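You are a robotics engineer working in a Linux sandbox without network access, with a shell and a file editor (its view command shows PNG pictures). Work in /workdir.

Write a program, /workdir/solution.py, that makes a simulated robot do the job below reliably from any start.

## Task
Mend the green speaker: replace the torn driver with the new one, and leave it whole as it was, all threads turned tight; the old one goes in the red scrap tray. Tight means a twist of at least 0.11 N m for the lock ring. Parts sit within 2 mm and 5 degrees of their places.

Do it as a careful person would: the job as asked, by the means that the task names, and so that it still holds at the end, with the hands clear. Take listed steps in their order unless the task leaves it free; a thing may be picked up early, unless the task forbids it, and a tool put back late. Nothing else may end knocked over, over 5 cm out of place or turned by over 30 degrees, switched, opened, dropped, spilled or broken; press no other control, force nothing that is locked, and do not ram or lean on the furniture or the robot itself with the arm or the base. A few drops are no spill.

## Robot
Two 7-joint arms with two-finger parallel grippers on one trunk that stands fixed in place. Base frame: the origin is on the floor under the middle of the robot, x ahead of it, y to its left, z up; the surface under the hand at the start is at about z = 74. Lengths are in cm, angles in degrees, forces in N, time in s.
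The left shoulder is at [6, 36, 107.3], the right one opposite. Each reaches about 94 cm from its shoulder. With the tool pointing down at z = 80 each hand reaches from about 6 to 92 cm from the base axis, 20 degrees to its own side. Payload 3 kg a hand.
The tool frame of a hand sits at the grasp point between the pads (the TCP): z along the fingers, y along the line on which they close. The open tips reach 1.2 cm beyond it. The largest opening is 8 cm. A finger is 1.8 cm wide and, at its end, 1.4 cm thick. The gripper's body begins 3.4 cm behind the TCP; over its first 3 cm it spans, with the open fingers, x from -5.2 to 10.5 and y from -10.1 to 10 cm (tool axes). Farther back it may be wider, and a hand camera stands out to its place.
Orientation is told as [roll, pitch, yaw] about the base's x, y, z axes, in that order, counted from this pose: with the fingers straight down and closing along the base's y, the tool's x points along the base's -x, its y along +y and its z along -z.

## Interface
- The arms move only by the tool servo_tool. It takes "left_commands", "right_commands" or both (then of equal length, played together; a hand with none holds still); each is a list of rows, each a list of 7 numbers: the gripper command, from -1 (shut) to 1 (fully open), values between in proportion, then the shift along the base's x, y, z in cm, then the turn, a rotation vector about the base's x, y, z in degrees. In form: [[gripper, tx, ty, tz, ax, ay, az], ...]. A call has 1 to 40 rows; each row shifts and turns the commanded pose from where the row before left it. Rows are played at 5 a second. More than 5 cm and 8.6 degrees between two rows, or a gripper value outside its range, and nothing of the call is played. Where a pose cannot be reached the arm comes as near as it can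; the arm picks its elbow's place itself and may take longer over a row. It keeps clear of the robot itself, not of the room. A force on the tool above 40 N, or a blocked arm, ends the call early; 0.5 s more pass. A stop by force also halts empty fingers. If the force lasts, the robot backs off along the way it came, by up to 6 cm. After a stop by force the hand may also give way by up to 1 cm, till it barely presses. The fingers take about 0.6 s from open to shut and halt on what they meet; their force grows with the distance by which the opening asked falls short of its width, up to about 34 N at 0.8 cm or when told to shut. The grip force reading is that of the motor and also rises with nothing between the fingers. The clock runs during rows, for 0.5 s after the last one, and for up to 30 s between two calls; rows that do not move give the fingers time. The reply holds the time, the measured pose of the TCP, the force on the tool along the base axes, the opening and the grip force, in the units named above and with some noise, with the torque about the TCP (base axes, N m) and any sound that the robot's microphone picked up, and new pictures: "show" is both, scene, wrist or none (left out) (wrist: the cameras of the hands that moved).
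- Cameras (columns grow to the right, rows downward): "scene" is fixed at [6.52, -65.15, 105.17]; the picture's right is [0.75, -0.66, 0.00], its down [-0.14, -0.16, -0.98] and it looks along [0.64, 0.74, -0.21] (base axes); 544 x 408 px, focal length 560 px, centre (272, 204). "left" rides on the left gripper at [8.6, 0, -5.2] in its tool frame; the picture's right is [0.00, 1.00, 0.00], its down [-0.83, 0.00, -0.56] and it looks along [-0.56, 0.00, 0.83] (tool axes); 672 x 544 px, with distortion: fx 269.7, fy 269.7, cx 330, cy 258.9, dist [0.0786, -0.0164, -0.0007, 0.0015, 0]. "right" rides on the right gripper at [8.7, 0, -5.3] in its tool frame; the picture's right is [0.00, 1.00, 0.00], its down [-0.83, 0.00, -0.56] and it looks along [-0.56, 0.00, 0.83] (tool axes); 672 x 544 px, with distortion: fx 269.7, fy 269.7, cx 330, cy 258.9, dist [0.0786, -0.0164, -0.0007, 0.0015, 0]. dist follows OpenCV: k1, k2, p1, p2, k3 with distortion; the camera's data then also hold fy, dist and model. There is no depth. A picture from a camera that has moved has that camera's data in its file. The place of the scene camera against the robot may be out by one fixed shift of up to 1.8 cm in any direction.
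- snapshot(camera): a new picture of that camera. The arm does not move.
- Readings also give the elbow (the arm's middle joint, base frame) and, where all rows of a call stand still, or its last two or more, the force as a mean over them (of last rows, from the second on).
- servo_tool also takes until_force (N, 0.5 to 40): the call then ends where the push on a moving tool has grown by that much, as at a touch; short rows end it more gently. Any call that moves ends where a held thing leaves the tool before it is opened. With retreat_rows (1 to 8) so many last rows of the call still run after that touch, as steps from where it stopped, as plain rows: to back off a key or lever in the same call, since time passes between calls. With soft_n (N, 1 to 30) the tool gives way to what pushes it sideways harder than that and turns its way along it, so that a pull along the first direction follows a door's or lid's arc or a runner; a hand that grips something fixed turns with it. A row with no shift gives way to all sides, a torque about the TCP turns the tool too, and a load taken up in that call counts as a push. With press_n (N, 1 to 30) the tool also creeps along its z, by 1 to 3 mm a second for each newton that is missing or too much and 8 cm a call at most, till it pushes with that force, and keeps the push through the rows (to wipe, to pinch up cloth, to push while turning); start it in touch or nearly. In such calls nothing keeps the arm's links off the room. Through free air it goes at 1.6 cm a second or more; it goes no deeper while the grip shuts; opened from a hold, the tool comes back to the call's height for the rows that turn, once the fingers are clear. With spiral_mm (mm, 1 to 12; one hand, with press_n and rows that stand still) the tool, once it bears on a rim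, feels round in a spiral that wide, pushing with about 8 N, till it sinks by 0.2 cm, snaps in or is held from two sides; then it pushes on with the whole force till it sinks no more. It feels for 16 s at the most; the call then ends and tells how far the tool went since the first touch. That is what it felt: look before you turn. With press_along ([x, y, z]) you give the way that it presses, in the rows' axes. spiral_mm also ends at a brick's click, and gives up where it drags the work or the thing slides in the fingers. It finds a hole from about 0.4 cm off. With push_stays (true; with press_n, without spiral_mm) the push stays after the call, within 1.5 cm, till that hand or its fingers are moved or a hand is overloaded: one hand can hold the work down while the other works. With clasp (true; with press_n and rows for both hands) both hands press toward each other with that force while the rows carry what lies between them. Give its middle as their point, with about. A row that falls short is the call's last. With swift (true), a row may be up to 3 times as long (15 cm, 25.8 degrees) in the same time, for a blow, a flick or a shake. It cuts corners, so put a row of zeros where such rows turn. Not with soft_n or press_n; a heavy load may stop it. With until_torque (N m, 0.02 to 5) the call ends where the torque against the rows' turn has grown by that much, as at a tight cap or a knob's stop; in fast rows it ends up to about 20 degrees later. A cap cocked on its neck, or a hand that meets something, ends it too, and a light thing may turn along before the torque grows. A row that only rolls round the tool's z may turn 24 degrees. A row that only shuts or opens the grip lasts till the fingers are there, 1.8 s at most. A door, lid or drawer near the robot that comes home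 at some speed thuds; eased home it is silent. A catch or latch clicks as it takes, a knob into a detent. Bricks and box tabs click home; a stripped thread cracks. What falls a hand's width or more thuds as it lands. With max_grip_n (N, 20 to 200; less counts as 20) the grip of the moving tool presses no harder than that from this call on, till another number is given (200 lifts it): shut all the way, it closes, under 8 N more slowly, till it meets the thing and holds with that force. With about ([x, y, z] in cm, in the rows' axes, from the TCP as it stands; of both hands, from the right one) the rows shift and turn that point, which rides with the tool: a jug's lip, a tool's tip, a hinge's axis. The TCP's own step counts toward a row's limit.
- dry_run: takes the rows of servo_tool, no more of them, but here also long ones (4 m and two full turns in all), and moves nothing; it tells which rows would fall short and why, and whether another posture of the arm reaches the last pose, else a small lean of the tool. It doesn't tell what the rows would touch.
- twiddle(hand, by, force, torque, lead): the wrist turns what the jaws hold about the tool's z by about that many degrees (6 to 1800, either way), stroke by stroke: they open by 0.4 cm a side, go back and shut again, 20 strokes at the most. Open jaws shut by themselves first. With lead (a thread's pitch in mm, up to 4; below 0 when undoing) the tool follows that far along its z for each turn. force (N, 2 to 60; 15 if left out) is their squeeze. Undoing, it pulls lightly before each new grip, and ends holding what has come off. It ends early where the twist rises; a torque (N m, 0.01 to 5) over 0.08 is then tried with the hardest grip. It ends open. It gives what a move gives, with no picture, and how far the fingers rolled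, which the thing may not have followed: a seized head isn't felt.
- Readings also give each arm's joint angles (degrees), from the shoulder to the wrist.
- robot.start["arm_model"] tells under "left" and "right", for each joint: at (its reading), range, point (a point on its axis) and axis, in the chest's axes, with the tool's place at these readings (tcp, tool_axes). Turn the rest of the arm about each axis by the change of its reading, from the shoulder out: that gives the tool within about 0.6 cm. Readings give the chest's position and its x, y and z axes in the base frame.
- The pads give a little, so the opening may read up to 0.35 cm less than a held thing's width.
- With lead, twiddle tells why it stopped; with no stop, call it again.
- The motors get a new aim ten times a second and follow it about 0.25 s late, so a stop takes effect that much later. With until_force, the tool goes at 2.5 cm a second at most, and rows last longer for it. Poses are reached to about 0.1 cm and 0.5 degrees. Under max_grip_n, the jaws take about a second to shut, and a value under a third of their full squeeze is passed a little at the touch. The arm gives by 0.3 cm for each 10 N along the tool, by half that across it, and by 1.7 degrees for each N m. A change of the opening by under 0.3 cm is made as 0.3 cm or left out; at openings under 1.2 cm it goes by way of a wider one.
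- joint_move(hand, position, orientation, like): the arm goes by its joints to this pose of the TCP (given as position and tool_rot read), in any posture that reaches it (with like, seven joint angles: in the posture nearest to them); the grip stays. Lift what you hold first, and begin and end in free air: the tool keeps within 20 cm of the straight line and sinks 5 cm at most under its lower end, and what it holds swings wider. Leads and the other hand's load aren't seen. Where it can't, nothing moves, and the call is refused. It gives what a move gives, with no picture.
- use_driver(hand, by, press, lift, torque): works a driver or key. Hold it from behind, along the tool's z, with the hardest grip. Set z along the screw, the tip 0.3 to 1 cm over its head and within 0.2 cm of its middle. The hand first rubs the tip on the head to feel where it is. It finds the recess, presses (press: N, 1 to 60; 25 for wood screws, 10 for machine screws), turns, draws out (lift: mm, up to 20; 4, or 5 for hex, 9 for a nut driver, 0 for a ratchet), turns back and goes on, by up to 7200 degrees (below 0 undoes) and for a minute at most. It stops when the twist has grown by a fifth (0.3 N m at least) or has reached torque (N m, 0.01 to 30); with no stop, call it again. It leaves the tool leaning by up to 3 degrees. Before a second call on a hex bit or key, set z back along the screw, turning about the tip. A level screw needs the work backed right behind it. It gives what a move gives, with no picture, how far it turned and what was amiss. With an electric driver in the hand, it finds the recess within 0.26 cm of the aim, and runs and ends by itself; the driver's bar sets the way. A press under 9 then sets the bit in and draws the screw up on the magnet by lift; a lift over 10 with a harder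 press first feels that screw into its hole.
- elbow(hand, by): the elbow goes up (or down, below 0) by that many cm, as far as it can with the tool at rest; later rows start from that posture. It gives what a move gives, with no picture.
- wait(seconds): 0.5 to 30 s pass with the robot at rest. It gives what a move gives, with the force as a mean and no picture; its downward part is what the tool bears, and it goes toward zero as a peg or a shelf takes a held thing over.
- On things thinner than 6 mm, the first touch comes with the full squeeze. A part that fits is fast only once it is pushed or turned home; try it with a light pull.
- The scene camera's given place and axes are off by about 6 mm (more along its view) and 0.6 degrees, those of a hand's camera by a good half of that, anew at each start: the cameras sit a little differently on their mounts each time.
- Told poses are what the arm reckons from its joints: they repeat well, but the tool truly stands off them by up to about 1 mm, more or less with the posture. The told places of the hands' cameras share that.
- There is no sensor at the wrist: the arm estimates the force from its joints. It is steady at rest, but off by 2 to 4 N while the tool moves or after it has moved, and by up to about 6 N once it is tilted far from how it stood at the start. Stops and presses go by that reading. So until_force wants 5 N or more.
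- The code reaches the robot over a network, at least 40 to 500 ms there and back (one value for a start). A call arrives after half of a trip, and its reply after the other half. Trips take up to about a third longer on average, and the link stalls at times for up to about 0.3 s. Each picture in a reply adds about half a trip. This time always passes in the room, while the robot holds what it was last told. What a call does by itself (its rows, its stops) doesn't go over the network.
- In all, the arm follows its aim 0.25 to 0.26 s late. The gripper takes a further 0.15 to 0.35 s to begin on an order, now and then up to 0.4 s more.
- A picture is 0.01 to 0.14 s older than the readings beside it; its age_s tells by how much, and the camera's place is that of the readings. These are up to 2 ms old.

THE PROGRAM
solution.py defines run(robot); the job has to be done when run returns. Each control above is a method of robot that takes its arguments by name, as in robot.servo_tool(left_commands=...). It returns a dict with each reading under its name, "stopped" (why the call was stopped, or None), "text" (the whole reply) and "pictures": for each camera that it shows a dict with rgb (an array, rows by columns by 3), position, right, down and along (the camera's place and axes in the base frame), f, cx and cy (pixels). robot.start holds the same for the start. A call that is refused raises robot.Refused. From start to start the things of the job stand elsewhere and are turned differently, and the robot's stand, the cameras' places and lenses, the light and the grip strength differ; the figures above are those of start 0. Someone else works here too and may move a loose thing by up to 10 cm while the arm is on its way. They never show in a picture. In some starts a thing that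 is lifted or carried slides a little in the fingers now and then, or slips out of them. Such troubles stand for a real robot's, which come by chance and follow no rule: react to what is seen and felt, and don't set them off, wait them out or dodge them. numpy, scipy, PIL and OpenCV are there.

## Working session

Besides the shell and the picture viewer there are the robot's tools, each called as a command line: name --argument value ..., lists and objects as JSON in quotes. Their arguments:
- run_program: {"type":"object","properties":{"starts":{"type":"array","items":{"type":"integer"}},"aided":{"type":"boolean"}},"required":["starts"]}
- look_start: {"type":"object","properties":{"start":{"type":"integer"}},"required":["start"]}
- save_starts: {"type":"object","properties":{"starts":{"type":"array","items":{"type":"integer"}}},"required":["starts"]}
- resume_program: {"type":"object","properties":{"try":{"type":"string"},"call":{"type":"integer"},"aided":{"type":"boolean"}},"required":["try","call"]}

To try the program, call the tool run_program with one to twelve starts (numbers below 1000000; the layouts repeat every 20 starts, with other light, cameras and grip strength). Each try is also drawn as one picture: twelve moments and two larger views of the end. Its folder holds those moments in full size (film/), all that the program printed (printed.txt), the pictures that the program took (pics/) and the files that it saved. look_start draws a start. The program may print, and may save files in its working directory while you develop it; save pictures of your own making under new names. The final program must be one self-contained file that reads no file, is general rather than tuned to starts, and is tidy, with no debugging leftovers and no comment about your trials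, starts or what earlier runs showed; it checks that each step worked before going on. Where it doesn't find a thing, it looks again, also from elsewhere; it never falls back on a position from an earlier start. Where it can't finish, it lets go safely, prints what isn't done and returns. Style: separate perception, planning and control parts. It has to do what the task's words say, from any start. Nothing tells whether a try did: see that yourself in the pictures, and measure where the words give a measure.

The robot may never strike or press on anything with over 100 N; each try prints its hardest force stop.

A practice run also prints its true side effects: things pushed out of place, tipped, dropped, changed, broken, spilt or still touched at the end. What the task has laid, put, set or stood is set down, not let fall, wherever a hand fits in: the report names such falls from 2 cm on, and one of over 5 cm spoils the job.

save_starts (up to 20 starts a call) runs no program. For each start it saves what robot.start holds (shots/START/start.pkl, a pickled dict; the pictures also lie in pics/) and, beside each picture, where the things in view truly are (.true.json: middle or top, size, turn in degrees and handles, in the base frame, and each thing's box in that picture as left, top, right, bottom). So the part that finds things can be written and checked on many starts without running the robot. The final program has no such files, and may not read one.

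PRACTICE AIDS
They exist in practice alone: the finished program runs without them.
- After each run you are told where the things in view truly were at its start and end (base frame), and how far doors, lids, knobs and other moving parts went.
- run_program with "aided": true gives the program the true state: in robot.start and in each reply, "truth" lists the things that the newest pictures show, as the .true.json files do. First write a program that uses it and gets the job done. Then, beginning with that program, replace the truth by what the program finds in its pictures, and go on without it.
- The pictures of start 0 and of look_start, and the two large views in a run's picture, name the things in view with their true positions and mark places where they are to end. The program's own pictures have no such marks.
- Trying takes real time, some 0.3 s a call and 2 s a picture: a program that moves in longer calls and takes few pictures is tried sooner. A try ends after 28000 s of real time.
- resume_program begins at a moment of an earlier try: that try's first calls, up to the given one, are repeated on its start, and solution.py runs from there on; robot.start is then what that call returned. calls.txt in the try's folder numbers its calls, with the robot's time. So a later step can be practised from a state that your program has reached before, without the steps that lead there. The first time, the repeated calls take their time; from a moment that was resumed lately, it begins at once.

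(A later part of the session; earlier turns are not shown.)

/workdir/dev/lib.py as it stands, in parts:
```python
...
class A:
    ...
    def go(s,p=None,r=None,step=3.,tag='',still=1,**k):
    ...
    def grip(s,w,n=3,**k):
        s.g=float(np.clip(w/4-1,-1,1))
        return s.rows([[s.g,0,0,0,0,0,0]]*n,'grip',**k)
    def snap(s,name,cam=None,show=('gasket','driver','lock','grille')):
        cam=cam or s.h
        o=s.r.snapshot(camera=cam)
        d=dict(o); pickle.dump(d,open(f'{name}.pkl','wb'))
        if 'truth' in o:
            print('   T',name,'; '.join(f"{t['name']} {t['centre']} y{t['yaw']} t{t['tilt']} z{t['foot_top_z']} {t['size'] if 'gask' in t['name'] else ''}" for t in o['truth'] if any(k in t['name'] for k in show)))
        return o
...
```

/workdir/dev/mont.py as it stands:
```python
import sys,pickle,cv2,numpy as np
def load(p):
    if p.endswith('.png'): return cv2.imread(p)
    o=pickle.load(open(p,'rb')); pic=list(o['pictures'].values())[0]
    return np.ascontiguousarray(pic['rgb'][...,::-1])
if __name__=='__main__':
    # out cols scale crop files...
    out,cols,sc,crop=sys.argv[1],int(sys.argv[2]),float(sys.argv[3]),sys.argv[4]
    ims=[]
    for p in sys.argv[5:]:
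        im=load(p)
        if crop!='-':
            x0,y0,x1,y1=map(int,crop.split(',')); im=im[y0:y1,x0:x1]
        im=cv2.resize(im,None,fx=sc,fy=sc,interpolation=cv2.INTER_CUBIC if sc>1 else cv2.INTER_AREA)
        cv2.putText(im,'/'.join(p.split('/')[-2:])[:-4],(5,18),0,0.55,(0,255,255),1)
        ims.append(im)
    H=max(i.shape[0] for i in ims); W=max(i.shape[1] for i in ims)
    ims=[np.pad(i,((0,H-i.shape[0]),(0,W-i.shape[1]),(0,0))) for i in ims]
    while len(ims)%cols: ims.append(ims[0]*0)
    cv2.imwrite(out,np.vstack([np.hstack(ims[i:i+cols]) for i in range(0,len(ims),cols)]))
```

View /workdir/view/a.png

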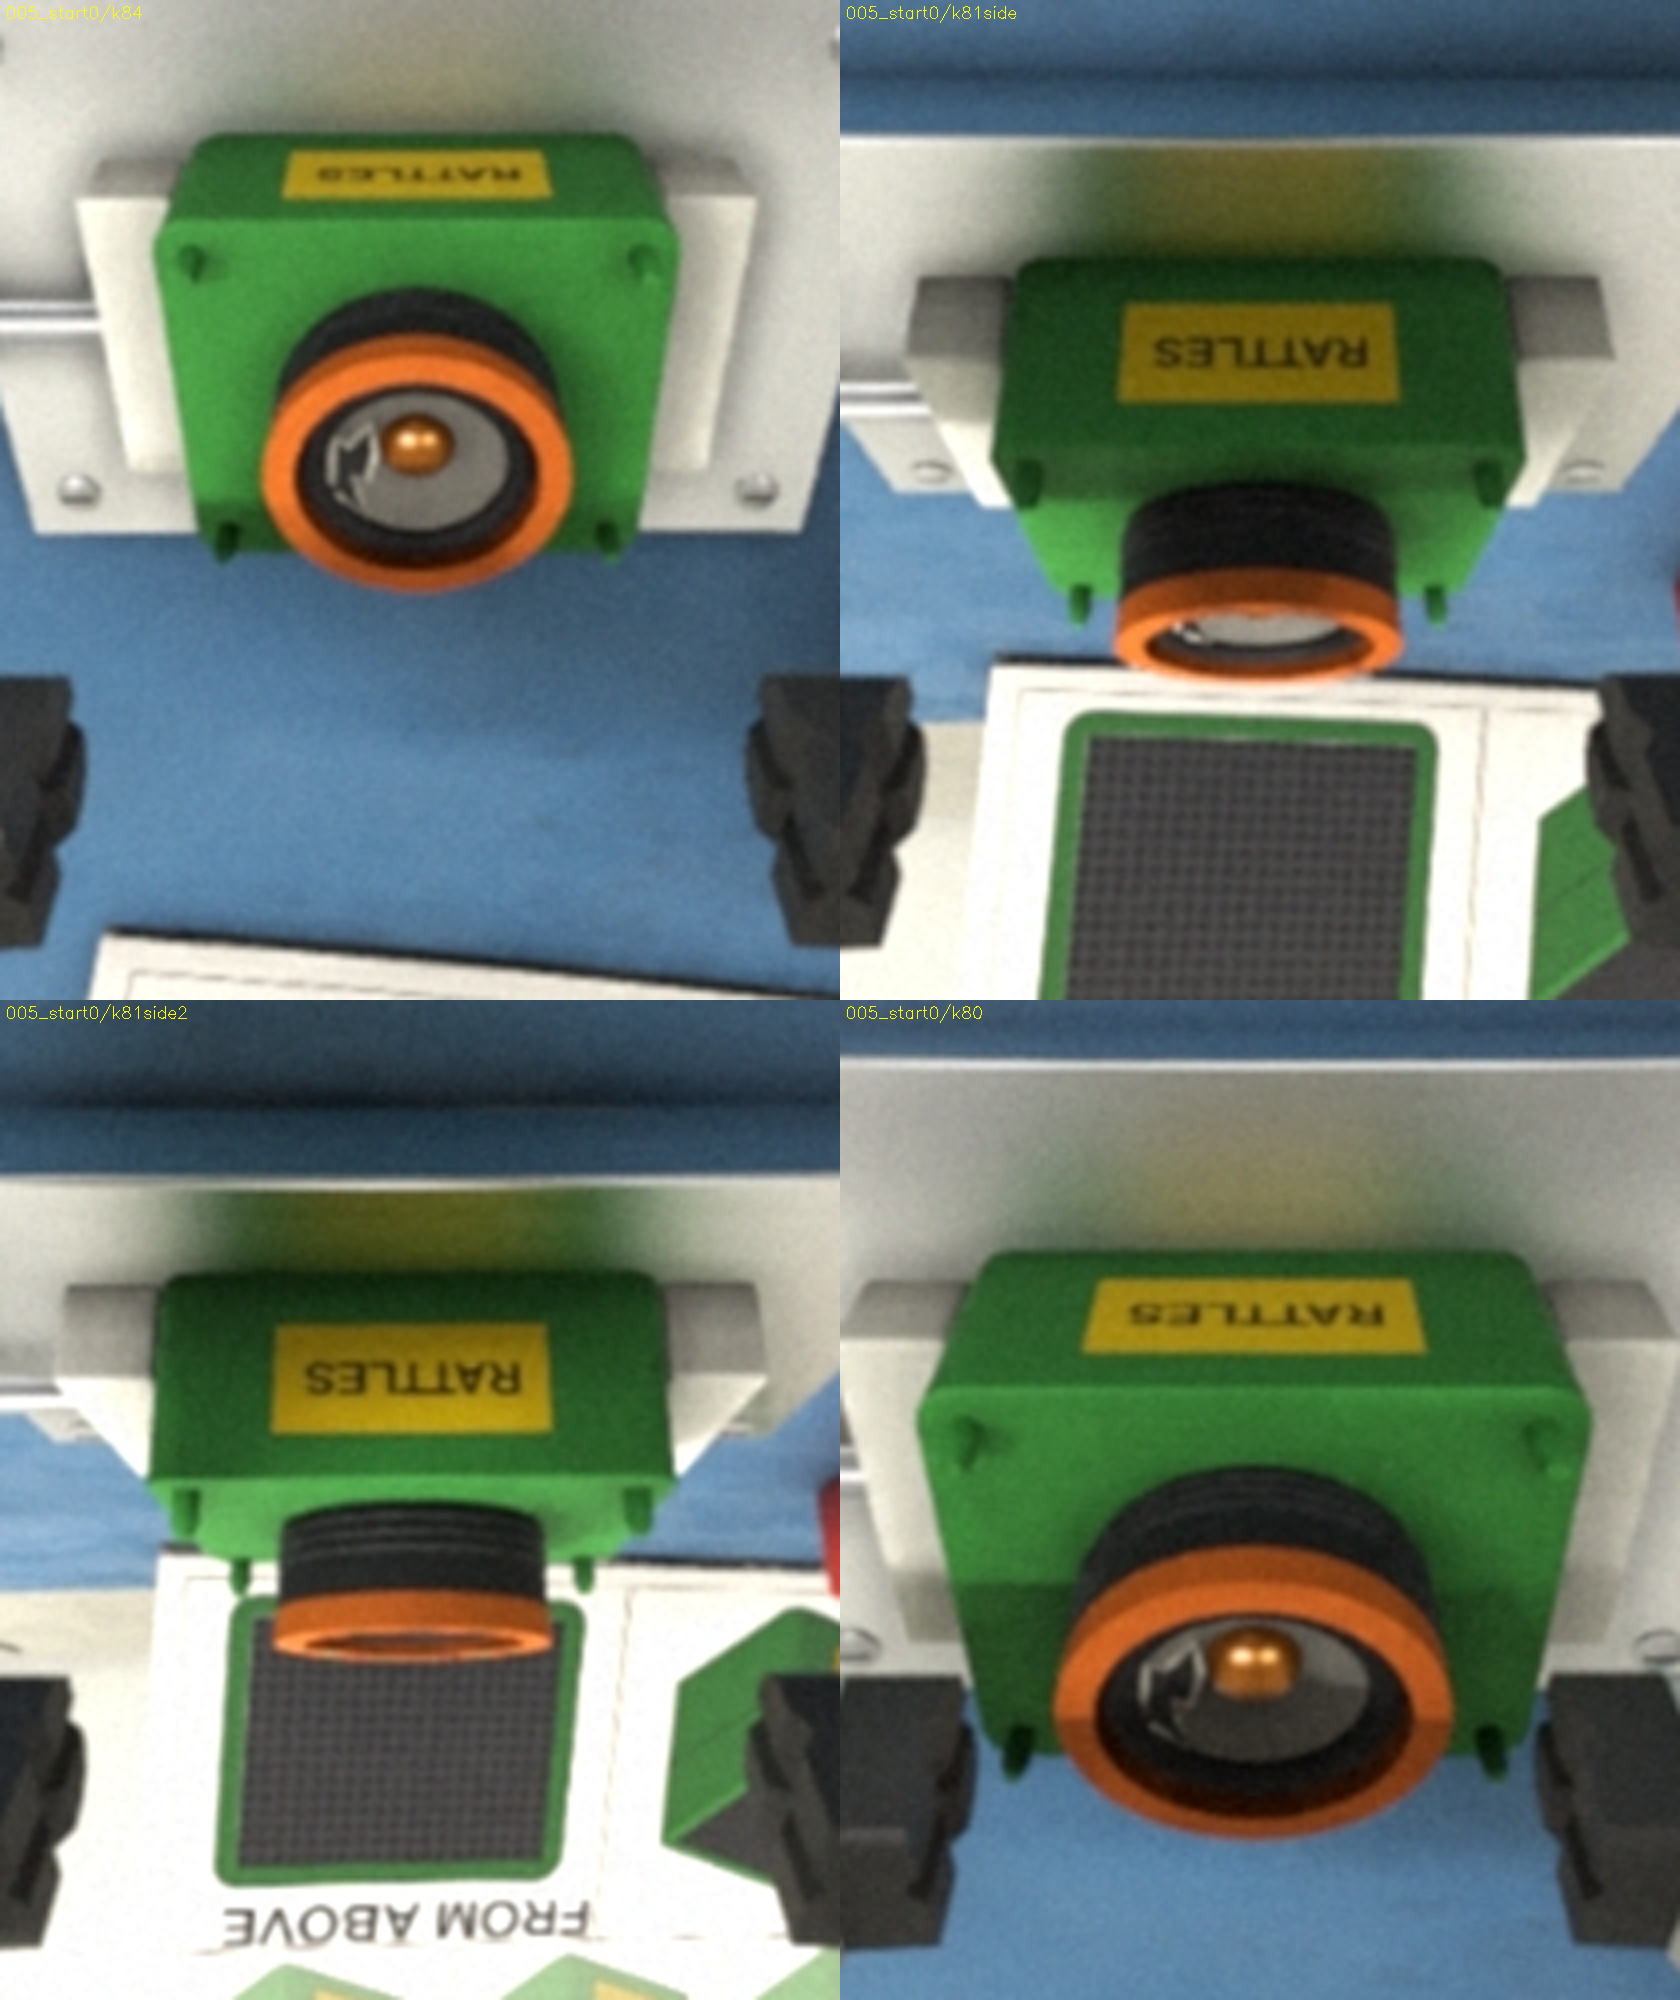

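```bash
cd /workdir; cat > dev/e4.py <<'EOF'
def run(robot):
    a=A(robot,'right'); a.g=5.5/4-1
    g=np.array([64.5,-8,79])
    S=('gasket','torn')
    for i,(z,w) in enumerate([(80.4,3.6),(80.4,3.4),(80.5,3.4),(80.4,3.0),(80.3,3.5),(80.4,0)]):
        a.go([g[0],g[1],z],[0,0,0],step=0.5); a.go([g[0],g[1],z],[0,0,0],step=0.5)
        a.grip(4.3)
        a.grip(w); a.snap(f'k{i}a',show=S)
        a.go(a.p+[0,0,1],step=0.3); a.snap(f'k{i}b',show=S)
        a.go([g[0],g[1],z],step=0.3)
        a.grip(4.6); a.snap(f'k{i}c',show=S)
EOF
cat dev/lib.py dev/e4.py > solution.py
```

```text
(no output)
```

resume_program --try "005_start0" --call 71 --aided true

```text
start 0: the program ran to its end; ended at 229 s after 60 calls; force stops 0; side effects: none; picture: runs/006_start0/film.png
truly, at the start (base frame, cm): new driver middle [56.7, -23.8, 75.3], turned 48.0 degrees; green grille middle [64.5, -8.0, 79.0], turned -90.0 degrees; scrap top [72.5, 9.0, 74.4], turned -90.0 degrees; red plug middle [63.0, 15.6, 74.5], turned -180.0 degrees; red scrap tray middle [72.5, 9.0, 75.5], turned -90.0 degrees; red plug middle [59.0, 16.0, 74.5], turned -180.0 degrees; red plug middle [55.0, 15.2, 74.5], turned -180.0 degrees; red audio lead middle [63.0, 31.0, 74.2]; red audio lead middle [59.0, 31.4, 74.2]; red audio lead middle [55.0, 30.6, 74.2]; leaflet middle [96.9, 3.0, 87.3], turned -100.0 degrees; red plug middle [63.0, 46.4, 74.5], turned 0.0 degrees; red plug middle [59.0, 46.8, 74.5], turned 0.0 degrees; red plug middle [55.0, 46.0, 74.5], turned 0.0 degrees
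truly, at the end (base frame, cm): new driver middle [56.7, -23.8, 75.3], turned 48.0 degrees; orange gasket middle [64.5, -8.0, 79.2], turned -74.0 degrees; lock ring middle [68.6, -24.0, 74.8], turned 89.0 degrees; green grille middle [51.6, -8.0, 75.1], turned -90.0 degrees; torn driver middle [64.5, -8.0, 77.9], turned -73.0 degrees; scrap top [72.5, 9.0, 74.4], turned -90.0 degrees; red scrap tray middle [72.5, 9.0, 75.5], turned -90.0 degrees; red plug middle [63.0, 15.6, 74.5], turned -180.0 degrees; red plug middle [59.0, 16.0, 74.5], turned -180.0 degrees; red plug middle [55.0, 15.2, 74.5], turned -180.0 degrees; red audio lead middle [63.0, 31.0, 74.2]; red audio lead middle [59.0, 31.4, 74.2]; red audio lead middle [55.0, 30.6, 74.2]; leaflet middle [96.9, 3.0, 87.3], turned -100.0 degrees; red plug middle [63.0, 46.4, 74.5], turned 0.0 degrees; red plug middle [59.0, 46.8, 74.5], turned 0.0 degrees
] w 4.6 0.1
   T k3c orange gasket [64.6, -8.0, 79.2] y-90.0 t0 z[79.0, 79.4] [3.8, 3.8, 0.4]; torn driver [64.6, -8.0, 77.9] y-90.0 t0 z[76.6, 79.2] 
go t 207.7 p [64.5, -8.01, 80.31] r [0.0, -0.2, -0.1] F [0.3, 1.8, -0.7] M [-0.03, 0.21, 0.05] w 4.6 0.2
go t 208.8 p [64.5, -8.01, 80.32] r [0.0, -0.2, -0.1] F [0.2, 1.8, -0.8] M [-0.03, 0.22, 0.05] w 4.6 0.0
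grip t 210.2 p [64.57, -7.95, 80.35] r [0.3, 0.2, -0.1] F [-0.1, 1.6, -1.1] M [-0.04, 0.18, 0.14] w 4.29 0.0
grip t 211.7 p [64.57, -7.95, 80.35] r [0.4, 0.2, -0.1] F [0.0, 1.9, -0.7] M [-0.11, 0.21, 0.17] w 3.72 8.3
   T k4a orange gasket [64.5, -7.9, 79.2] y-89.0 t0 z[79.0, 79.4] [3.8, 3.8, 0.4]; torn driver [64.5, -7.9, 77.9] y-89.0 t0 z[76.6, 79.3] 
go t 213.7 p [64.53, -7.97, 81.26] r [0.3, 0.2, -0.1] F [-1.2, 0.7, -1.1] M [0.21, -0.04, -0.1] w 3.72 8.7
   T k4b orange gasket [64.5, -7.9, 80.2] y-89.0 t0 z[79.9, 80.4] [3.8, 3.8, 0.4]; torn driver [64.5, -7.9, 78.9] y-89.0 t0 z[77.5, 80.2] 
go t 215.7 p [64.53, -7.96, 80.32] r [0.3, 0.2, -0.1] F [-0.9, 0.0, 1.2] M [0.17, -0.12, -0.07] w 3.72 8.7
grip t 217.4 p [64.53, -7.96, 80.33] r [0.3, 0.2, -0.1] F [-0.8, 0.1, 1.5] M [0.16, -0.12, -0.08] w 4.64 0.0
   T k4c orange gasket [64.5, -7.9, 79.2] y-89.0 t0 z[79.0, 79.4] [3.8, 3.8, 0.4]; torn driver [64.5, -7.9, 77.9] y-89.0 t0 z[76.6, 79.2] 
go t 218.9 p [64.46, -8.03, 80.32] r [-0.4, 0.1, 0.4] F [0.2, 1.9, -0.1] M [-0.03, 0.13, -0.11] w 4.64 0.1
go t 220.0 p [64.51, -7.98, 80.47] r [0.0, -0.2, -0.1] F [-0.8, 0.5, -1.9] M [-0.07, -0.02, -0.13] w 4.64 0.0
grip t 221.3 p [64.51, -7.99, 80.47] r [0.0, -0.2, -0.1] F [-0.8, 0.5, -1.8] M [-0.06, -0.01, -0.12] w 4.33 0.1
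grip t 223.0 p [64.51, -7.99, 80.47] r [0.0, -0.2, -0.1] F [-0.8, 0.6, -1.9] M [-0.08, -0.03, -0.12] w 3.57 33.9
   T k5a orange gasket [64.5, -7.9, 79.2] y-74.0 t0 z[79.0, 79.4] [3.8, 3.8, 0.4]; torn driver [64.5, -7.9, 77.9] y-73.0 t0 z[76.6, 79.3] 
go t 225.0 p [64.5, -7.97, 81.45] r [0.0, -0.2, -0.1] F [-1.9, 1.8, -1.7] M [-0.14, -0.11, -0.06] w 3.57 34.4
   T k5b orange gasket [64.5, -7.9, 80.2] y-74.0 t0 z[80.0, 80.4] [3.8, 3.8, 0.4]; torn driver [64.5, -8.0, 78.9] y-73.0 t0 z[77.6, 80.2] 
go t 227.1 p [64.48, -8.03, 80.43] r [0.0, -0.2, -0.1] F [1.0, -0.3, 1.4] M [0.02, 0.03, 0.1] w 3.57 33.7
grip t 228.6 p [64.48, -8.03, 80.43] r [0.0, -0.2, -0.1] F [0.3, -0.6, 1.8] M [0.03, 0.03, 0.09] w 4.6 0.0
   T k5c orange gasket [64.5, -8.0, 79.2] y-74.0 t0 z[79.0, 79.4] [3.8, 3.8, 0.4]; torn driver [64.5, -8.0, 77.9] y-73.0 t0 z[76.6, 79.2]
```

```bash
cd /workdir; R=runs/006_start0; cat $R/printed.txt | cut -c1-230; tail -1 $R/calls.txt; python3 dev/mont.py view/a.png 4 3 245,270,415,420 $R/k?[ab].pkl
```

```text
go t 162.0 p [64.51, -8.0, 80.42] r [0.4, 0.0, 0.0] F [0.4, 0.4, 0.0] M [0.03, 0.39, -0.1] w 5.55 0.0
go t 163.1 p [64.53, -8.03, 80.38] r [-0.1, 0.0, 0.0] F [-1.7, 1.2, -1.1] M [0.09, 0.02, 0.05] w 5.55 0.0
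grip t 164.8 p [64.53, -8.04, 80.37] r [-0.1, 0.0, 0.0] F [-1.7, 1.2, -1.1] M [0.08, 0.01, 0.04] w 4.33 0.2
grip t 167.0 p [64.53, -8.04, 80.37] r [-0.2, 0.0, 0.0] F [-1.7, 1.3, -1.1] M [0.07, 0.0, 0.06] w 3.72 7.1
   T k0a orange gasket [64.5, -8.0, 79.2] y-90.0 t0 z[79.0, 79.4] [3.8, 3.8, 0.4]; torn driver [64.5, -8.0, 77.9] y-90.0 t0 z[76.6, 79.3] 
go t 169.0 p [64.52, -8.03, 81.35] r [-0.2, 0.0, 0.0] F [-0.6, 0.5, -0.7] M [-0.08, -0.04, -0.07] w 3.72 7.4
   T k0b orange gasket [64.5, -8.0, 80.2] y-90.0 t0 z[80.0, 80.4] [3.8, 3.8, 0.4]; torn driver [64.5, -8.0, 78.9] y-90.0 t0 z[77.6, 80.2] 
go t 171.0 p [64.52, -7.94, 80.38] r [-0.2, 0.0, 0.0] F [1.2, 0.6, -0.1] M [0.04, 0.18, -0.11] w 3.72 6.7
grip t 172.7 p [64.52, -7.94, 80.39] r [-0.2, 0.0, 0.0] F [1.0, 0.8, 0.5] M [0.05, 0.19, -0.12] w 4.64 0.0
   T k0c orange gasket [64.5, -7.9, 79.2] y-90.0 t0 z[79.0, 79.4] [3.8, 3.8, 0.4]; torn driver [64.5, -7.9, 77.9] y-90.0 t0 z[76.6, 79.2] 
go t 174.1 p [64.48, -8.02, 80.42] r [-0.2, 0.0, 0.0] F [-0.9, 0.5, 0.4] M [0.07, 0.03, -0.04] w 4.64 0.0
go t 175.2 p [64.56, -7.98, 80.38] r [0.3, 0.0, 0.0] F [0.2, -1.6, -1.9] M [0.2, -0.02, -0.09] w 4.64 0.0
grip t 176.5 p [64.55, -7.98, 80.38] r [0.3, 0.0, 0.0] F [0.2, -1.5, -1.8] M [0.2, -0.03, -0.08] w 4.33 0.0
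grip t 178.2 p [64.55, -7.98, 80.38] r [0.3, 0.0, 0.0] F [0.2, -1.6, -1.8] M [0.19, -0.01, -0.08] w 3.72 13.2
   T k1a orange gasket [64.5, -8.0, 79.2] y-90.0 t0 z[79.0, 79.4] [3.8, 3.8, 0.4]; torn driver [64.5, -8.0, 77.9] y-90.0 t0 z[76.6, 79.3] 
go t 180.3 p [64.55, -7.98, 81.38] r [0.3, 0.0, 0.0] F [-1.3, 0.3, -1.2] M [-0.02, 0.0, -0.16] w 3.72 12.8
   T k1b orange gasket [64.5, -8.0, 80.2] y-90.0 t0 z[80.0, 80.4] [3.8, 3.8, 0.4]; torn driver [64.5, -8.0, 78.9] y-90.0 t0 z[77.6, 80.2] 
go t 182.3 p [64.53, -8.01, 80.41] r [0.3, 0.0, 0.0] F [1.6, 1.2, -0.9] M [-0.25, 0.32, 0.05] w 3.72 13.2
grip t 184.2 p [64.54, -8.0, 80.42] r [0.3, 0.0, 0.0] F [1.7, 1.2, -0.7] M [-0.26, 0.33, 0.07] w 4.6 0.0
   T k1c orange gasket [64.5, -8.0, 79.2] y-90.0 t0 z[79.0, 79.4] [3.8, 3.8, 0.4]; torn driver [64.5, -8.0, 77.9] y-90.0 t0 z[76.6, 79.2] 
go t 185.6 p [64.46, -7.93, 80.52] r [0.3, 0.0, 0.0] F [0.1, -0.2, -0.3] M [-0.1, 0.02, -0.01] w 4.6 0.1
go t 186.7 p [64.46, -8.09, 80.55] r [-0.4, 0.0, 0.0] F [0.7, -0.4, -1.4] M [0.0, 0.23, -0.21] w 4.6 0.0
grip t 188.0 p [64.46, -8.09, 80.56] r [-0.4, 0.0, 0.0] F [0.7, -0.4, -1.3] M [0.01, 0.22, -0.21] w 4.29 0.1
grip t 189.5 p [64.45, -7.97, 80.59] r [-0.3, -0.1, 0.0] F [-0.1, 2.4, 1.7] M [0.12, 0.11, -0.03] w 3.46 0.9
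   T k2a orange gasket [64.5, -8.1, 79.3] y-90.0 t3 z[79.0, 79.6] [3.8, 3.8, 0.4]; torn driver [64.5, -8.0, 78.0] y-90.0 t3 z[76.6, 79.4] 
go t 191.5 p [64.47, -8.1, 81.43] r [-0.4, 0.0, 0.0] F [1.0, -0.5, -0.8] M [0.15, -0.02, -0.16] w 3.42 0.1
   T k2b orange gasket [64.5, -8.1, 79.2] y-90.0 t0 z[79.0, 79.4] [3.8, 3.8, 0.4]; torn driver [64.5, -8.0, 77.9] y-90.0 t0 z[76.6, 79.2] 
go t 193.6 p [64.55, -7.98, 80.6] r [-0.4, -0.1, 0.0] F [-0.3, -0.3, 3.3] M [0.0, -0.04, -0.05] w 3.42 0.0
grip t 195.3 p [64.55, -7.98, 80.59] r [-0.4, -0.1, 0.0] F [0.0, -0.3, 2.5] M [-0.02, 0.04, -0.05] w 4.6 0.1
   T k2c orange gasket [64.5, -8.1, 79.2] y-90.0 t0 z[79.0, 79.4] [3.8, 3.8, 0.4]; torn driver [64.5, -8.0, 77.9] y-90.0 t0 z[76.6, 79.2] 
go t 196.8 p [64.49, -7.93, 80.41] r [0.0, 0.3, 0.0] F [-1.3, 0.9, -1.8] M [-0.12, 0.0, -0.01] w 4.6 0.1
go t 197.8 p [64.45, -8.06, 80.4] r [0.0, -0.2, -0.1] F [0.4, -1.5, 0.1] M [0.31, 0.1, 0.14] w 4.6 0.0
grip t 199.2 p [64.44, -8.07, 80.39] r [0.0, -0.2, -0.1] F [0.5, -1.5, 0.0] M [0.3, 0.11, 0.13] w 4.29 0.1
grip t 200.7 p [64.44, -8.07, 80.39] r [0.0, -0.2, -0.1] F [0.5, -1.5, 0.0] M [0.29, 0.11, 0.14] w 3.69 27.3
   T k3a orange gasket [64.5, -8.0, 79.2] y-90.0 t0 z[79.0, 79.4] [3.8, 3.8, 0.4]; torn driver [64.5, -8.0, 77.9] y-90.0 t0 z[76.6, 79.3] 
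go t 202.7 p [64.45, -8.06, 81.35] r [0.0, -0.2, -0.1] F [1.3, 0.7, -0.9] M [-0.05, 0.38, 0.01] w 3.69 27.1
   T k3b orange gasket [64.5, -8.0, 80.2] y-90.0 t0 z[79.9, 80.4] [3.8, 3.8, 0.4]; torn driver [64.5, -8.0, 78.9] y-90.0 t0 z[77.5, 80.2] 
go t 204.8 p [64.5, -8.02, 80.44] r [0.0, -0.2, -0.1] F [-0.9, -0.4, 0.1] M [0.17, 0.15, 0.08] w 3.69 26.7
grip t 206.3 p [64.5, -8.03, 80.44] r [0.0, -0.2, -0.1] F [-0.6, -0.2, 0.4] M [0.18, 0.15, 0.07] w 4.6 0.1
   T k3c orange gasket [64.6, -8.0, 79.2] y-90.0 t0 z[79.0, 79.4] [3.8, 3.8, 0.4]; torn driver [64.6, -8.0, 77.9] y-90.0 t0 z[76.6, 79.2] 
go t 207.7 p [64.5, -8.01, 80.31] r [0.0, -0.2, -0.1] F [0.3, 1.8, -0.7] M [-0.03, 0.21, 0.05] w 4.6 0.2
go t 208.8 p [64.5, -8.01, 80.32] r [0.0, -0.2, -0.1] F [0.2, 1.8, -0.8] M [-0.03, 0.22, 0.05] w 4.6 0.0
grip t 210.2 p [64.57, -7.95, 80.35] r [0.3, 0.2, -0.1] F [-0.1, 1.6, -1.1] M [-0.04, 0.18, 0.14] w 4.29 0.0
grip t 211.7 p [64.57, -7.95, 80.35] r [0.4, 0.2, -0.1] F [0.0, 1.9, -0.7] M [-0.11, 0.21, 0.17] w 3.72 8.3
   T k4a orange gasket [64.5, -7.9, 79.2] y-89.0 t0 z[79.0, 79.4] [3.8, 3.8, 0.4]; torn driver [64.5, -7.9, 77.9] y-89.0 t0 z[76.6, 79.3] 
go t 213.7 p [64.53, -7.97, 81.26] r [0.3, 0.2, -0.1] F [-1.2, 0.7, -1.1] M [0.21, -0.04, -0.1] w 3.72 8.7
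   T k4b orange gasket [64.5, -7.9, 80.2] y-89.0 t0 z[79.9, 80.4] [3.8, 3.8, 0.4]; torn driver [64.5, -7.9, 78.9] y-89.0 t0 z[77.5, 80.2] 
go t 215.7 p [64.53, -7.96, 80.32] r [0.3, 0.2, -0.1] F [-0.9, 0.0, 1.2] M [0.17, -0.12, -0.07] w 3.72 8.7
grip t 217.4 p [64.53, -7.96, 80.33] r [0.3, 0.2, -0.1] F [-0.8, 0.1, 1.5] M [0.16, -0.12, -0.08] w 4.64 0.0
   T k4c orange gasket [64.5, -7.9, 79.2] y-89.0 t0 z[79.0, 79.4] [3.8, 3.8, 0.4]; torn driver [64.5, -7.9, 77.9] y-89.0 t0 z[76.6, 79.2] 
go t 218.9 p [64.46, -8.03, 80.32] r [-0.4, 0.1, 0.4] F [0.2, 1.9, -0.1] M [-0.03, 0.13, -0.11] w 4.64 0.1
go t 220.0 p [64.51, -7.98, 80.47] r [0.0, -0.2, -0.1] F [-0.8, 0.5, -1.9] M [-0.07, -0.02, -0.13] w 4.64 0.0
grip t 221.3 p [64.51, -7.99, 80.47] r [0.0, -0.2, -0.1] F [-0.8, 0.5, -1.8] M [-0.06, -0.01, -0.12] w 4.33 0.1
grip t 223.0 p [64.51, -7.99, 80.47] r [0.0, -0.2, -0.1] F [-0.8, 0.6, -1.9] M [-0.08, -0.03, -0.12] w 3.57 33.9
   T k5a orange gasket [64.5, -7.9, 79.2] y-74.0 t0 z[79.0, 79.4] [3.8, 3.8, 0.4]; torn driver [64.5, -7.9, 77.9] y-73.0 t0 z[76.6, 79.3] 
go t 225.0 p [64.5, -7.97, 81.45] r [0.0, -0.2, -0.1] F [-1.9, 1.8, -1.7] M [-0.14, -0.11, -0.06] w 3.57 34.4
   T k5b orange gasket [64.5, -7.9, 80.2] y-74.0 t0 z[80.0, 80.4] [3.8, 3.8, 0.4]; torn driver [64.5, -8.0, 78.9] y-73.0 t0 z[77.6, 80.2] 
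go t 227.1 p [64.48, -8.03, 80.43] r [0.0, -0.2, -0.1] F [1.0, -0.3, 1.4] M [0.02, 0.03, 0.1] w 3.57 33.7
grip t 228.6 p [64.48, -8.03, 80.43] r [0.0, -0.2, -0.1] F [0.3, -0.6, 1.8] M [0.03, 0.03, 0.09] w 4.6 0.0
   T k5c orange gasket [64.5, -8.0, 79.2] y-74.0 t0 z[79.0, 79.4] [3.8, 3.8, 0.4]; torn driver [64.5, -8.0, 77.9] y-73.0 t0 z[76.6, 79.2] 
131 228.8 s snapshot
```

View /workdir/view/a.png

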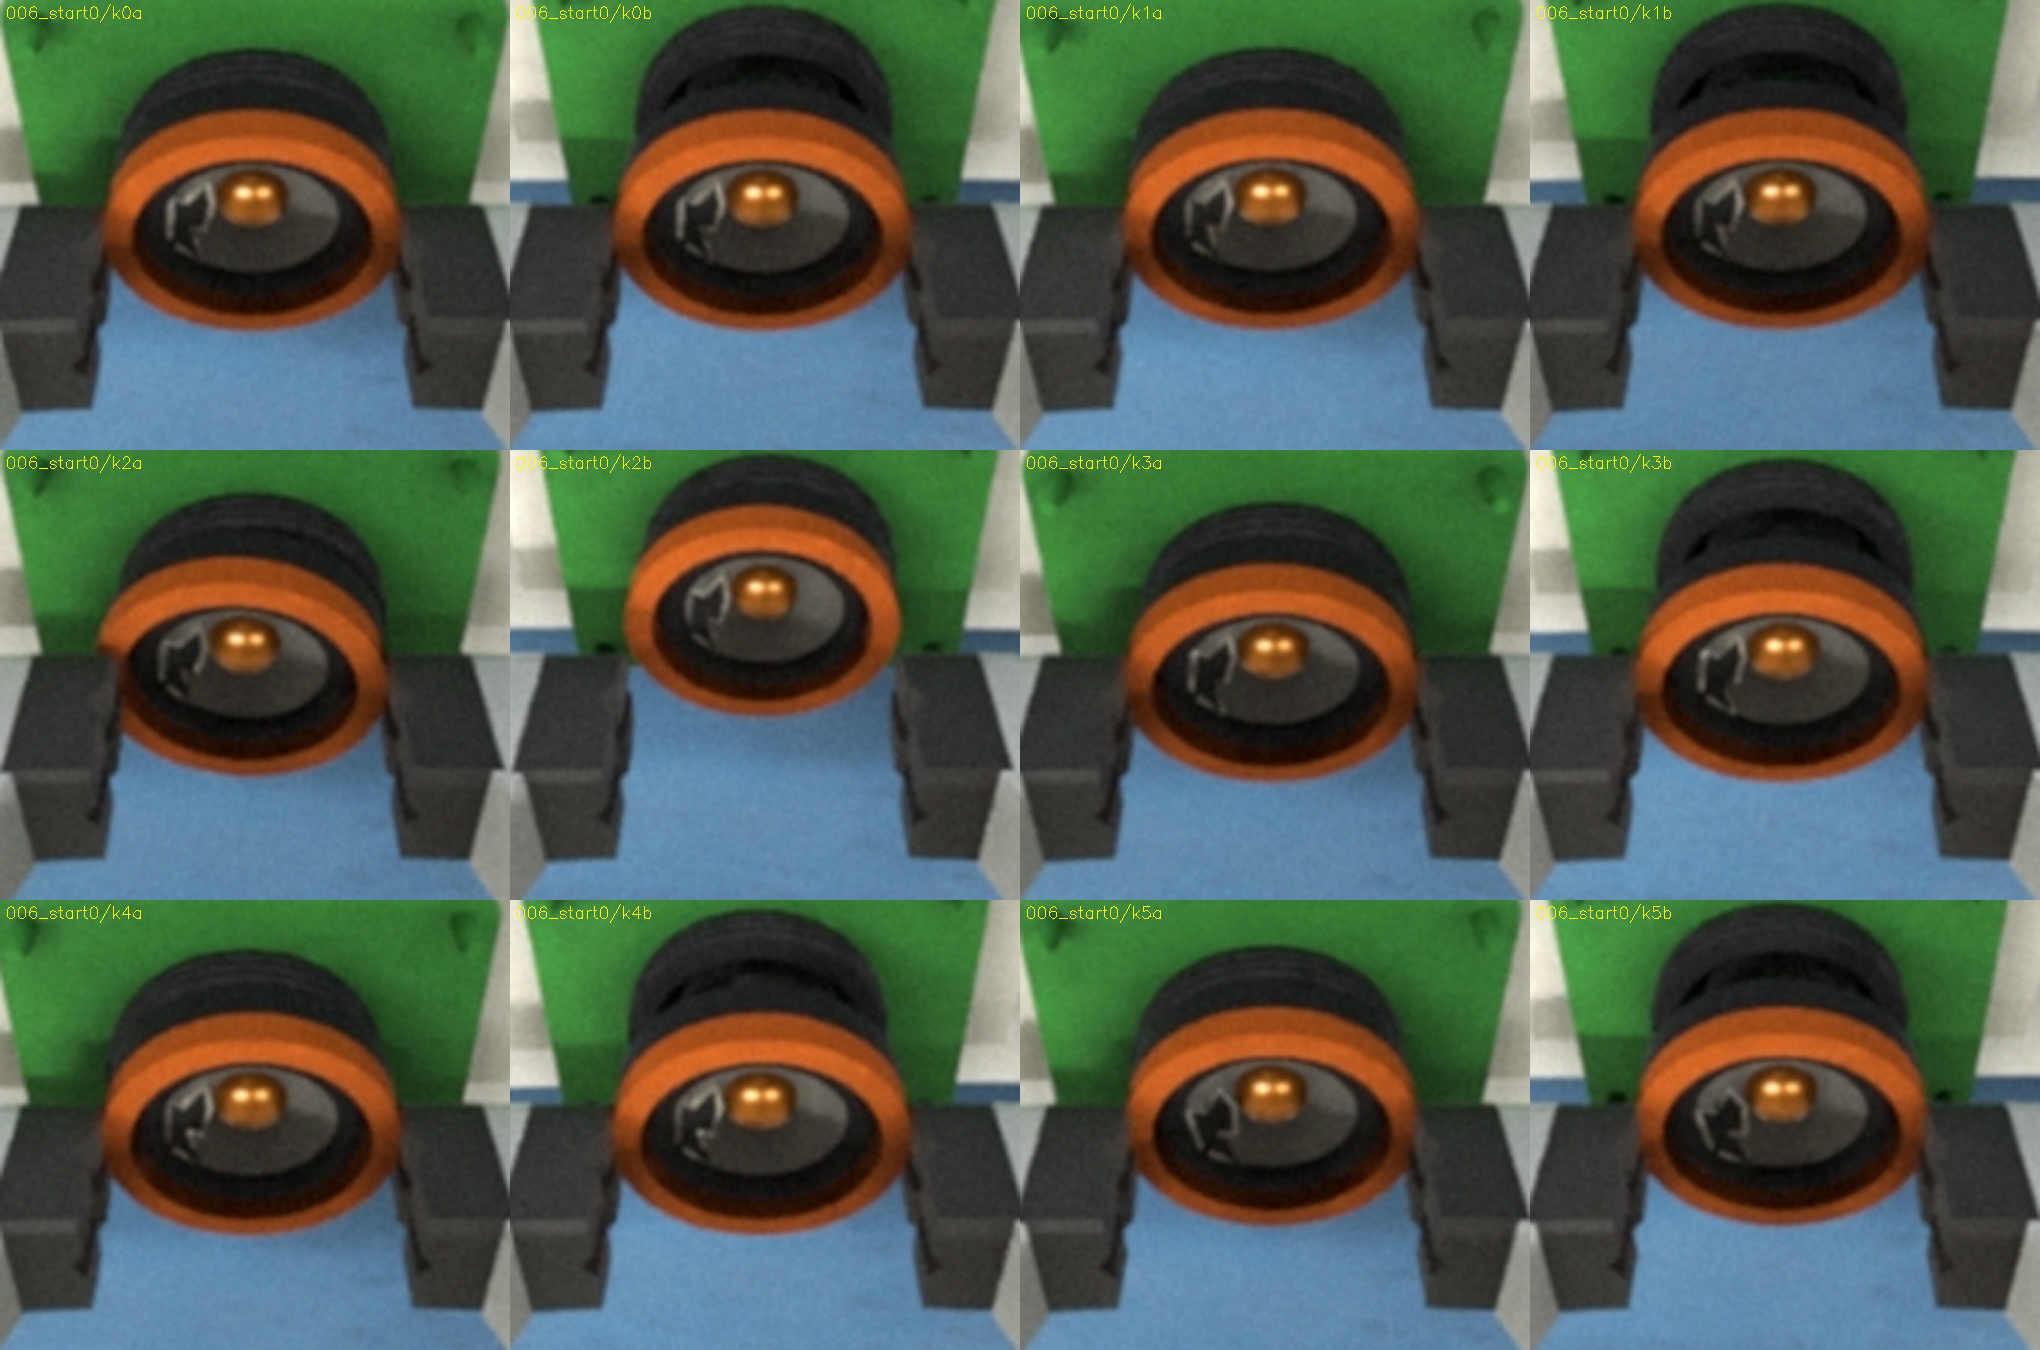

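```bash
cd /workdir; cat > dev/e4.py <<'EOF'
def run(robot):
    a=A(robot,'right'); a.g=5.5/4-1
    g=np.array([64.5,-8,79])
    S=('gasket','torn')
    for i,(z,w) in enumerate([(80.35,3.78),(80.35,3.73)]):
        a.go([g[0],g[1],z],[0,0,0],step=0.5)
        a.grip(4.3)
        a.grip(w); a.snap(f'k{i}a',show=S)
        a.go(a.p+[0,0,1],step=0.3); a.snap(f'k{i}b',show=S)
        a.go([g[0],g[1],z],step=0.3)
        a.grip(4.6); a.snap(f'k{i}c',show=S)
    a.go([g[0],g[1],82]); a.grip(1.6)
    a.go([g[0],g[1]+1.55,82]); 
    a.go([g[0],g[1]+1.55,79.5],step=0.1,until_force=5); a.snap('k2a',show=S)
    a.go(a.p+[0,0,0.05]); a.grip(0.3); a.snap('k2b',show=S)
    a.go(a.p+[0,0,1],step=0.3); a.snap('k3a',show=S)
    a.go(a.p+[0,0,3],step=0.5); a.snap('k3b',show=S)
EOF
cat dev/lib.py dev/e4.py > solution.py
```

```text
(no output)
```

resume_program --try "005_start0" --call 71 --aided true

```text
start 0: the program ran to its end; ended at 197 s after 30 calls; force stops 0; side effects: mend gasket is still touched; picture: runs/007_start0/film.png
truly, at the start (base frame, cm): new driver middle [56.7, -23.8, 75.3], turned 48.0 degrees; green grille middle [64.5, -8.0, 79.0], turned -90.0 degrees; scrap top [72.5, 9.0, 74.4], turned -90.0 degrees; red plug middle [63.0, 15.6, 74.5], turned -180.0 degrees; red scrap tray middle [72.5, 9.0, 75.5], turned -90.0 degrees; red plug middle [59.0, 16.0, 74.5], turned -180.0 degrees; red plug middle [55.0, 15.2, 74.5], turned -180.0 degrees; red audio lead middle [63.0, 31.0, 74.2]; red audio lead middle [59.0, 31.4, 74.2]; red audio lead middle [55.0, 30.6, 74.2]; leaflet middle [96.9, 3.0, 87.3], turned -100.0 degrees; red plug middle [63.0, 46.4, 74.5], turned 0.0 degrees; red plug middle [59.0, 46.8, 74.5], turned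 0.0 degrees; red plug middle [55.0, 46.0, 74.5], turned 0.0 degrees
truly, at the end (base frame, cm): new driver middle [56.7, -23.8, 75.3], turned 48.0 degrees; orange gasket middle [64.6, -8.0, 83.2], turned -84.0 degrees; lock ring middle [68.6, -24.0, 74.8], turned 89.0 degrees; green grille middle [51.6, -8.0, 75.1], turned -90.0 degrees; torn driver middle [64.6, -8.0, 81.9], turned -85.0 degrees; scrap top [72.5, 9.0, 74.4], turned -90.0 degrees; red scrap tray middle [72.5, 9.0, 75.5], turned -90.0 degrees; red plug middle [63.0, 15.6, 74.5], turned -180.0 degrees; red plug middle [59.0, 16.0, 74.5], turned -180.0 degrees; red plug middle [55.0, 15.2, 74.5], turned -180.0 degrees; red audio lead middle [63.0, 31.0, 74.2]; red audio lead middle [59.0, 31.4, 74.2]; leaflet middle [96.9, 3.0, 87.3], turned -100.0 degrees; red audio lead middle [55.0, 30.6, 74.2]; red plug middle [63.0, 46.4, 74.5], turned 0.0 degrees; red plug middle [59.0, 46.8, 74.5], turned 0.0 degrees
0.0, -0.3, 0.0] F [1.5, -0.2, -2.3] M [0.14, 0.27, 0.03] w 4.29 0.0
grip t 175.2 p [64.49, -7.99, 80.32] r [0.0, -0.3, 0.0] F [1.6, -0.1, -2.3] M [0.15, 0.27, 0.04] w 3.76 2.5
   T k1a orange gasket [64.5, -8.0, 79.2] y-90.0 t0 z[79.0, 79.4] [3.8, 3.8, 0.4]; torn driver [64.5, -8.0, 77.9] y-90.0 t0 z[76.6, 79.3] 
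go t 177.2 p [64.53, -7.96, 81.29] r [0.0, -0.3, 0.0] F [-0.6, 1.9, -2.8] M [-0.04, 0.05, 0.05] w 3.76 2.7
   T k1b orange gasket [64.5, -7.9, 80.2] y-90.0 t0 z[80.0, 80.4] [3.8, 3.8, 0.4]; torn driver [64.5, -7.9, 78.9] y-90.0 t0 z[77.6, 80.2] 
go t 179.3 p [64.46, -8.04, 80.39] r [0.0, -0.3, 0.0] F [-0.2, -1.5, -0.6] M [0.26, -0.19, 0.04] w 3.76 2.4
grip t 180.8 p [64.46, -8.04, 80.4] r [0.0, -0.3, 0.0] F [-0.2, -1.6, -0.2] M [0.26, -0.19, 0.03] w 4.56 0.1
   T k1c orange gasket [64.5, -8.0, 79.2] y-90.0 t0 z[79.0, 79.4] [3.8, 3.8, 0.4]; torn driver [64.5, -8.0, 77.9] y-90.0 t0 z[76.6, 79.2] 
go t 182.2 p [64.48, -7.98, 81.96] r [0.0, -0.3, 0.0] F [0.7, 1.8, -0.7] M [-0.31, 0.18, -0.01] w 4.56 0.0
grip t 183.9 p [64.49, -7.97, 81.96] r [0.0, -0.3, 0.0] F [0.7, 1.8, -0.7] M [-0.3, 0.19, -0.01] w 1.56 0.2
go t 185.0 p [64.49, -6.47, 82.02] r [0.0, -0.3, 0.0] F [0.2, 1.3, 0.1] M [-0.13, 0.07, 0.09] w 1.56 0.1
go t 189.6 p [64.57, -6.45, 80.42] r [0.0, -0.3, 0.0] F [-0.4, 1.1, 1.0] M [-0.06, 0.15, -0.01] w 1.56 0.0
      ["stopped in row 19 (right hand): the force on the tool changed by as much as was asked; the commanded pose now lies on the row's line, as far along as the tool got"]
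   T k2a orange gasket [64.5, -8.0, 79.2] y-90.0 t0 z[79.0, 79.4] [3.8, 3.8, 0.4]; torn driver [64.5, -8.0, 77.9] y-90.0 t0 z[76.6, 79.2] 
go t 191.1 p [64.58, -6.45, 80.42] r [0.0, -0.3, 0.0] F [-0.5, 1.2, 0.9] M [-0.06, 0.16, -0.01] w 1.56 0.1
grip t 192.6 p [64.55, -6.44, 80.43] r [0.0, -0.3, 0.0] F [-1.1, 1.3, 0.9] M [-0.1, 0.19, -0.02] w 0.53 6.1
   T k2b orange gasket [64.6, -8.0, 79.2] y-85.0 t0 z[79.0, 79.4] [3.8, 3.8, 0.4]; torn driver [64.5, -8.0, 77.9] y-85.0 t0 z[76.6, 79.3] 
go t 194.6 p [64.57, -6.46, 81.48] r [0.0, -0.3, 0.0] F [-1.0, 0.2, -1.9] M [0.06, -0.07, -0.12] w 0.53 5.9
   T k3a orange gasket [64.6, -8.0, 80.2] y-84.0 t1 z[80.0, 80.5] [3.8, 3.8, 0.4]; torn driver [64.6, -8.0, 78.9] y-85.0 t1 z[77.6, 80.3] 
go t 197.0 p [64.55, -6.45, 84.42] r [0.0, -0.3, 0.0] F [1.0, 0.6, -3.0] M [0.12, 0.2, 0.01] w 0.53 6.5
   T k3b orange gasket [64.6, -8.0, 83.2] y-84.0 t1 z[82.9, 83.4] [3.8, 3.8, 0.4]; torn driver [64.6, -8.0, 81.9] y-85.0 t1 z[80.5, 83.2]
```

```bash
cd /workdir; R=runs/007_start0; cat $R/printed.txt | cut -c1-170; tail -1 $R/calls.txt; python3 dev/mont.py view/a.png 4 2.5 225,230,425,420 $R/k?[ab].pkl
```

```text
go t 162.0 p [64.5, -7.98, 80.31] r [0.4, 0.1, 0.0] F [-0.2, 0.7, -0.2] M [-0.02, 0.34, -0.1] w 5.55 0.0
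grip t 163.7 p [64.5, -7.98, 80.31] r [0.3, 0.1, 0.0] F [-0.4, 0.6, -0.1] M [-0.01, 0.32, -0.09] w 4.33 0.0
grip t 165.4 p [64.5, -7.98, 80.31] r [0.4, 0.1, 0.0] F [-0.3, 0.7, -0.1] M [-0.01, 0.32, -0.1] w 3.76 1.0
   T k0a orange gasket [64.5, -8.0, 79.2] y-90.0 t0 z[79.0, 79.4] [3.8, 3.8, 0.4]; torn driver [64.5, -8.0, 77.9] y-90.0 t0 z[76.6, 79.3] 
go t 167.4 p [64.49, -7.99, 81.28] r [0.3, 0.1, 0.0] F [-1.6, 2.0, -0.5] M [0.06, -0.07, -0.06] w 3.76 1.7
   T k0b orange gasket [64.5, -8.0, 80.2] y-90.0 t0 z[80.0, 80.4] [3.8, 3.8, 0.4]; torn driver [64.5, -8.0, 78.9] y-90.0 t0 z[77.6, 80.2] 
go t 169.5 p [64.51, -8.0, 80.43] r [0.3, 0.1, 0.0] F [-1.1, 1.0, 0.7] M [0.0, 0.04, 0.11] w 3.76 1.1
grip t 171.0 p [64.51, -8.0, 80.43] r [0.3, 0.1, 0.0] F [-1.1, 1.0, 1.0] M [0.0, 0.05, 0.1] w 4.6 0.1
   T k0c orange gasket [64.5, -8.0, 79.2] y-90.0 t0 z[79.0, 79.4] [3.8, 3.8, 0.4]; torn driver [64.5, -8.0, 77.9] y-90.0 t0 z[76.6, 79.2] 
go t 172.4 p [64.49, -7.98, 80.33] r [0.0, -0.3, 0.0] F [1.6, 0.0, -2.3] M [0.12, 0.27, 0.04] w 4.6 0.0
grip t 173.7 p [64.49, -7.99, 80.32] r [0.0, -0.3, 0.0] F [1.5, -0.2, -2.3] M [0.14, 0.27, 0.03] w 4.29 0.0
grip t 175.2 p [64.49, -7.99, 80.32] r [0.0, -0.3, 0.0] F [1.6, -0.1, -2.3] M [0.15, 0.27, 0.04] w 3.76 2.5
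   T k1a orange gasket [64.5, -8.0, 79.2] y-90.0 t0 z[79.0, 79.4] [3.8, 3.8, 0.4]; torn driver [64.5, -8.0, 77.9] y-90.0 t0 z[76.6, 79.3] 
go t 177.2 p [64.53, -7.96, 81.29] r [0.0, -0.3, 0.0] F [-0.6, 1.9, -2.8] M [-0.04, 0.05, 0.05] w 3.76 2.7
   T k1b orange gasket [64.5, -7.9, 80.2] y-90.0 t0 z[80.0, 80.4] [3.8, 3.8, 0.4]; torn driver [64.5, -7.9, 78.9] y-90.0 t0 z[77.6, 80.2] 
go t 179.3 p [64.46, -8.04, 80.39] r [0.0, -0.3, 0.0] F [-0.2, -1.5, -0.6] M [0.26, -0.19, 0.04] w 3.76 2.4
grip t 180.8 p [64.46, -8.04, 80.4] r [0.0, -0.3, 0.0] F [-0.2, -1.6, -0.2] M [0.26, -0.19, 0.03] w 4.56 0.1
   T k1c orange gasket [64.5, -8.0, 79.2] y-90.0 t0 z[79.0, 79.4] [3.8, 3.8, 0.4]; torn driver [64.5, -8.0, 77.9] y-90.0 t0 z[76.6, 79.2] 
go t 182.2 p [64.48, -7.98, 81.96] r [0.0, -0.3, 0.0] F [0.7, 1.8, -0.7] M [-0.31, 0.18, -0.01] w 4.56 0.0
grip t 183.9 p [64.49, -7.97, 81.96] r [0.0, -0.3, 0.0] F [0.7, 1.8, -0.7] M [-0.3, 0.19, -0.01] w 1.56 0.2
go t 185.0 p [64.49, -6.47, 82.02] r [0.0, -0.3, 0.0] F [0.2, 1.3, 0.1] M [-0.13, 0.07, 0.09] w 1.56 0.1
go t 189.6 p [64.57, -6.45, 80.42] r [0.0, -0.3, 0.0] F [-0.4, 1.1, 1.0] M [-0.06, 0.15, -0.01] w 1.56 0.0
      ["stopped in row 19 (right hand): the force on the tool changed by as much as was asked; the commanded pose now lies on the row's line, as far along as the tool got
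   T k2a orange gasket [64.5, -8.0, 79.2] y-90.0 t0 z[79.0, 79.4] [3.8, 3.8, 0.4]; torn driver [64.5, -8.0, 77.9] y-90.0 t0 z[76.6, 79.2] 
go t 191.1 p [64.58, -6.45, 80.42] r [0.0, -0.3, 0.0] F [-0.5, 1.2, 0.9] M [-0.06, 0.16, -0.01] w 1.56 0.1
grip t 192.6 p [64.55, -6.44, 80.43] r [0.0, -0.3, 0.0] F [-1.1, 1.3, 0.9] M [-0.1, 0.19, -0.02] w 0.53 6.1
   T k2b orange gasket [64.6, -8.0, 79.2] y-85.0 t0 z[79.0, 79.4] [3.8, 3.8, 0.4]; torn driver [64.5, -8.0, 77.9] y-85.0 t0 z[76.6, 79.3] 
go t 194.6 p [64.57, -6.46, 81.48] r [0.0, -0.3, 0.0] F [-1.0, 0.2, -1.9] M [0.06, -0.07, -0.12] w 0.53 5.9
   T k3a orange gasket [64.6, -8.0, 80.2] y-84.0 t1 z[80.0, 80.5] [3.8, 3.8, 0.4]; torn driver [64.6, -8.0, 78.9] y-85.0 t1 z[77.6, 80.3] 
go t 197.0 p [64.55, -6.45, 84.42] r [0.0, -0.3, 0.0] F [1.0, 0.6, -3.0] M [0.12, 0.2, 0.01] w 0.53 6.5
   T k3b orange gasket [64.6, -8.0, 83.2] y-84.0 t1 z[82.9, 83.4] [3.8, 3.8, 0.4]; torn driver [64.6, -8.0, 81.9] y-85.0 t1 z[80.5, 83.2] 
101 197.3 s snapshot
```

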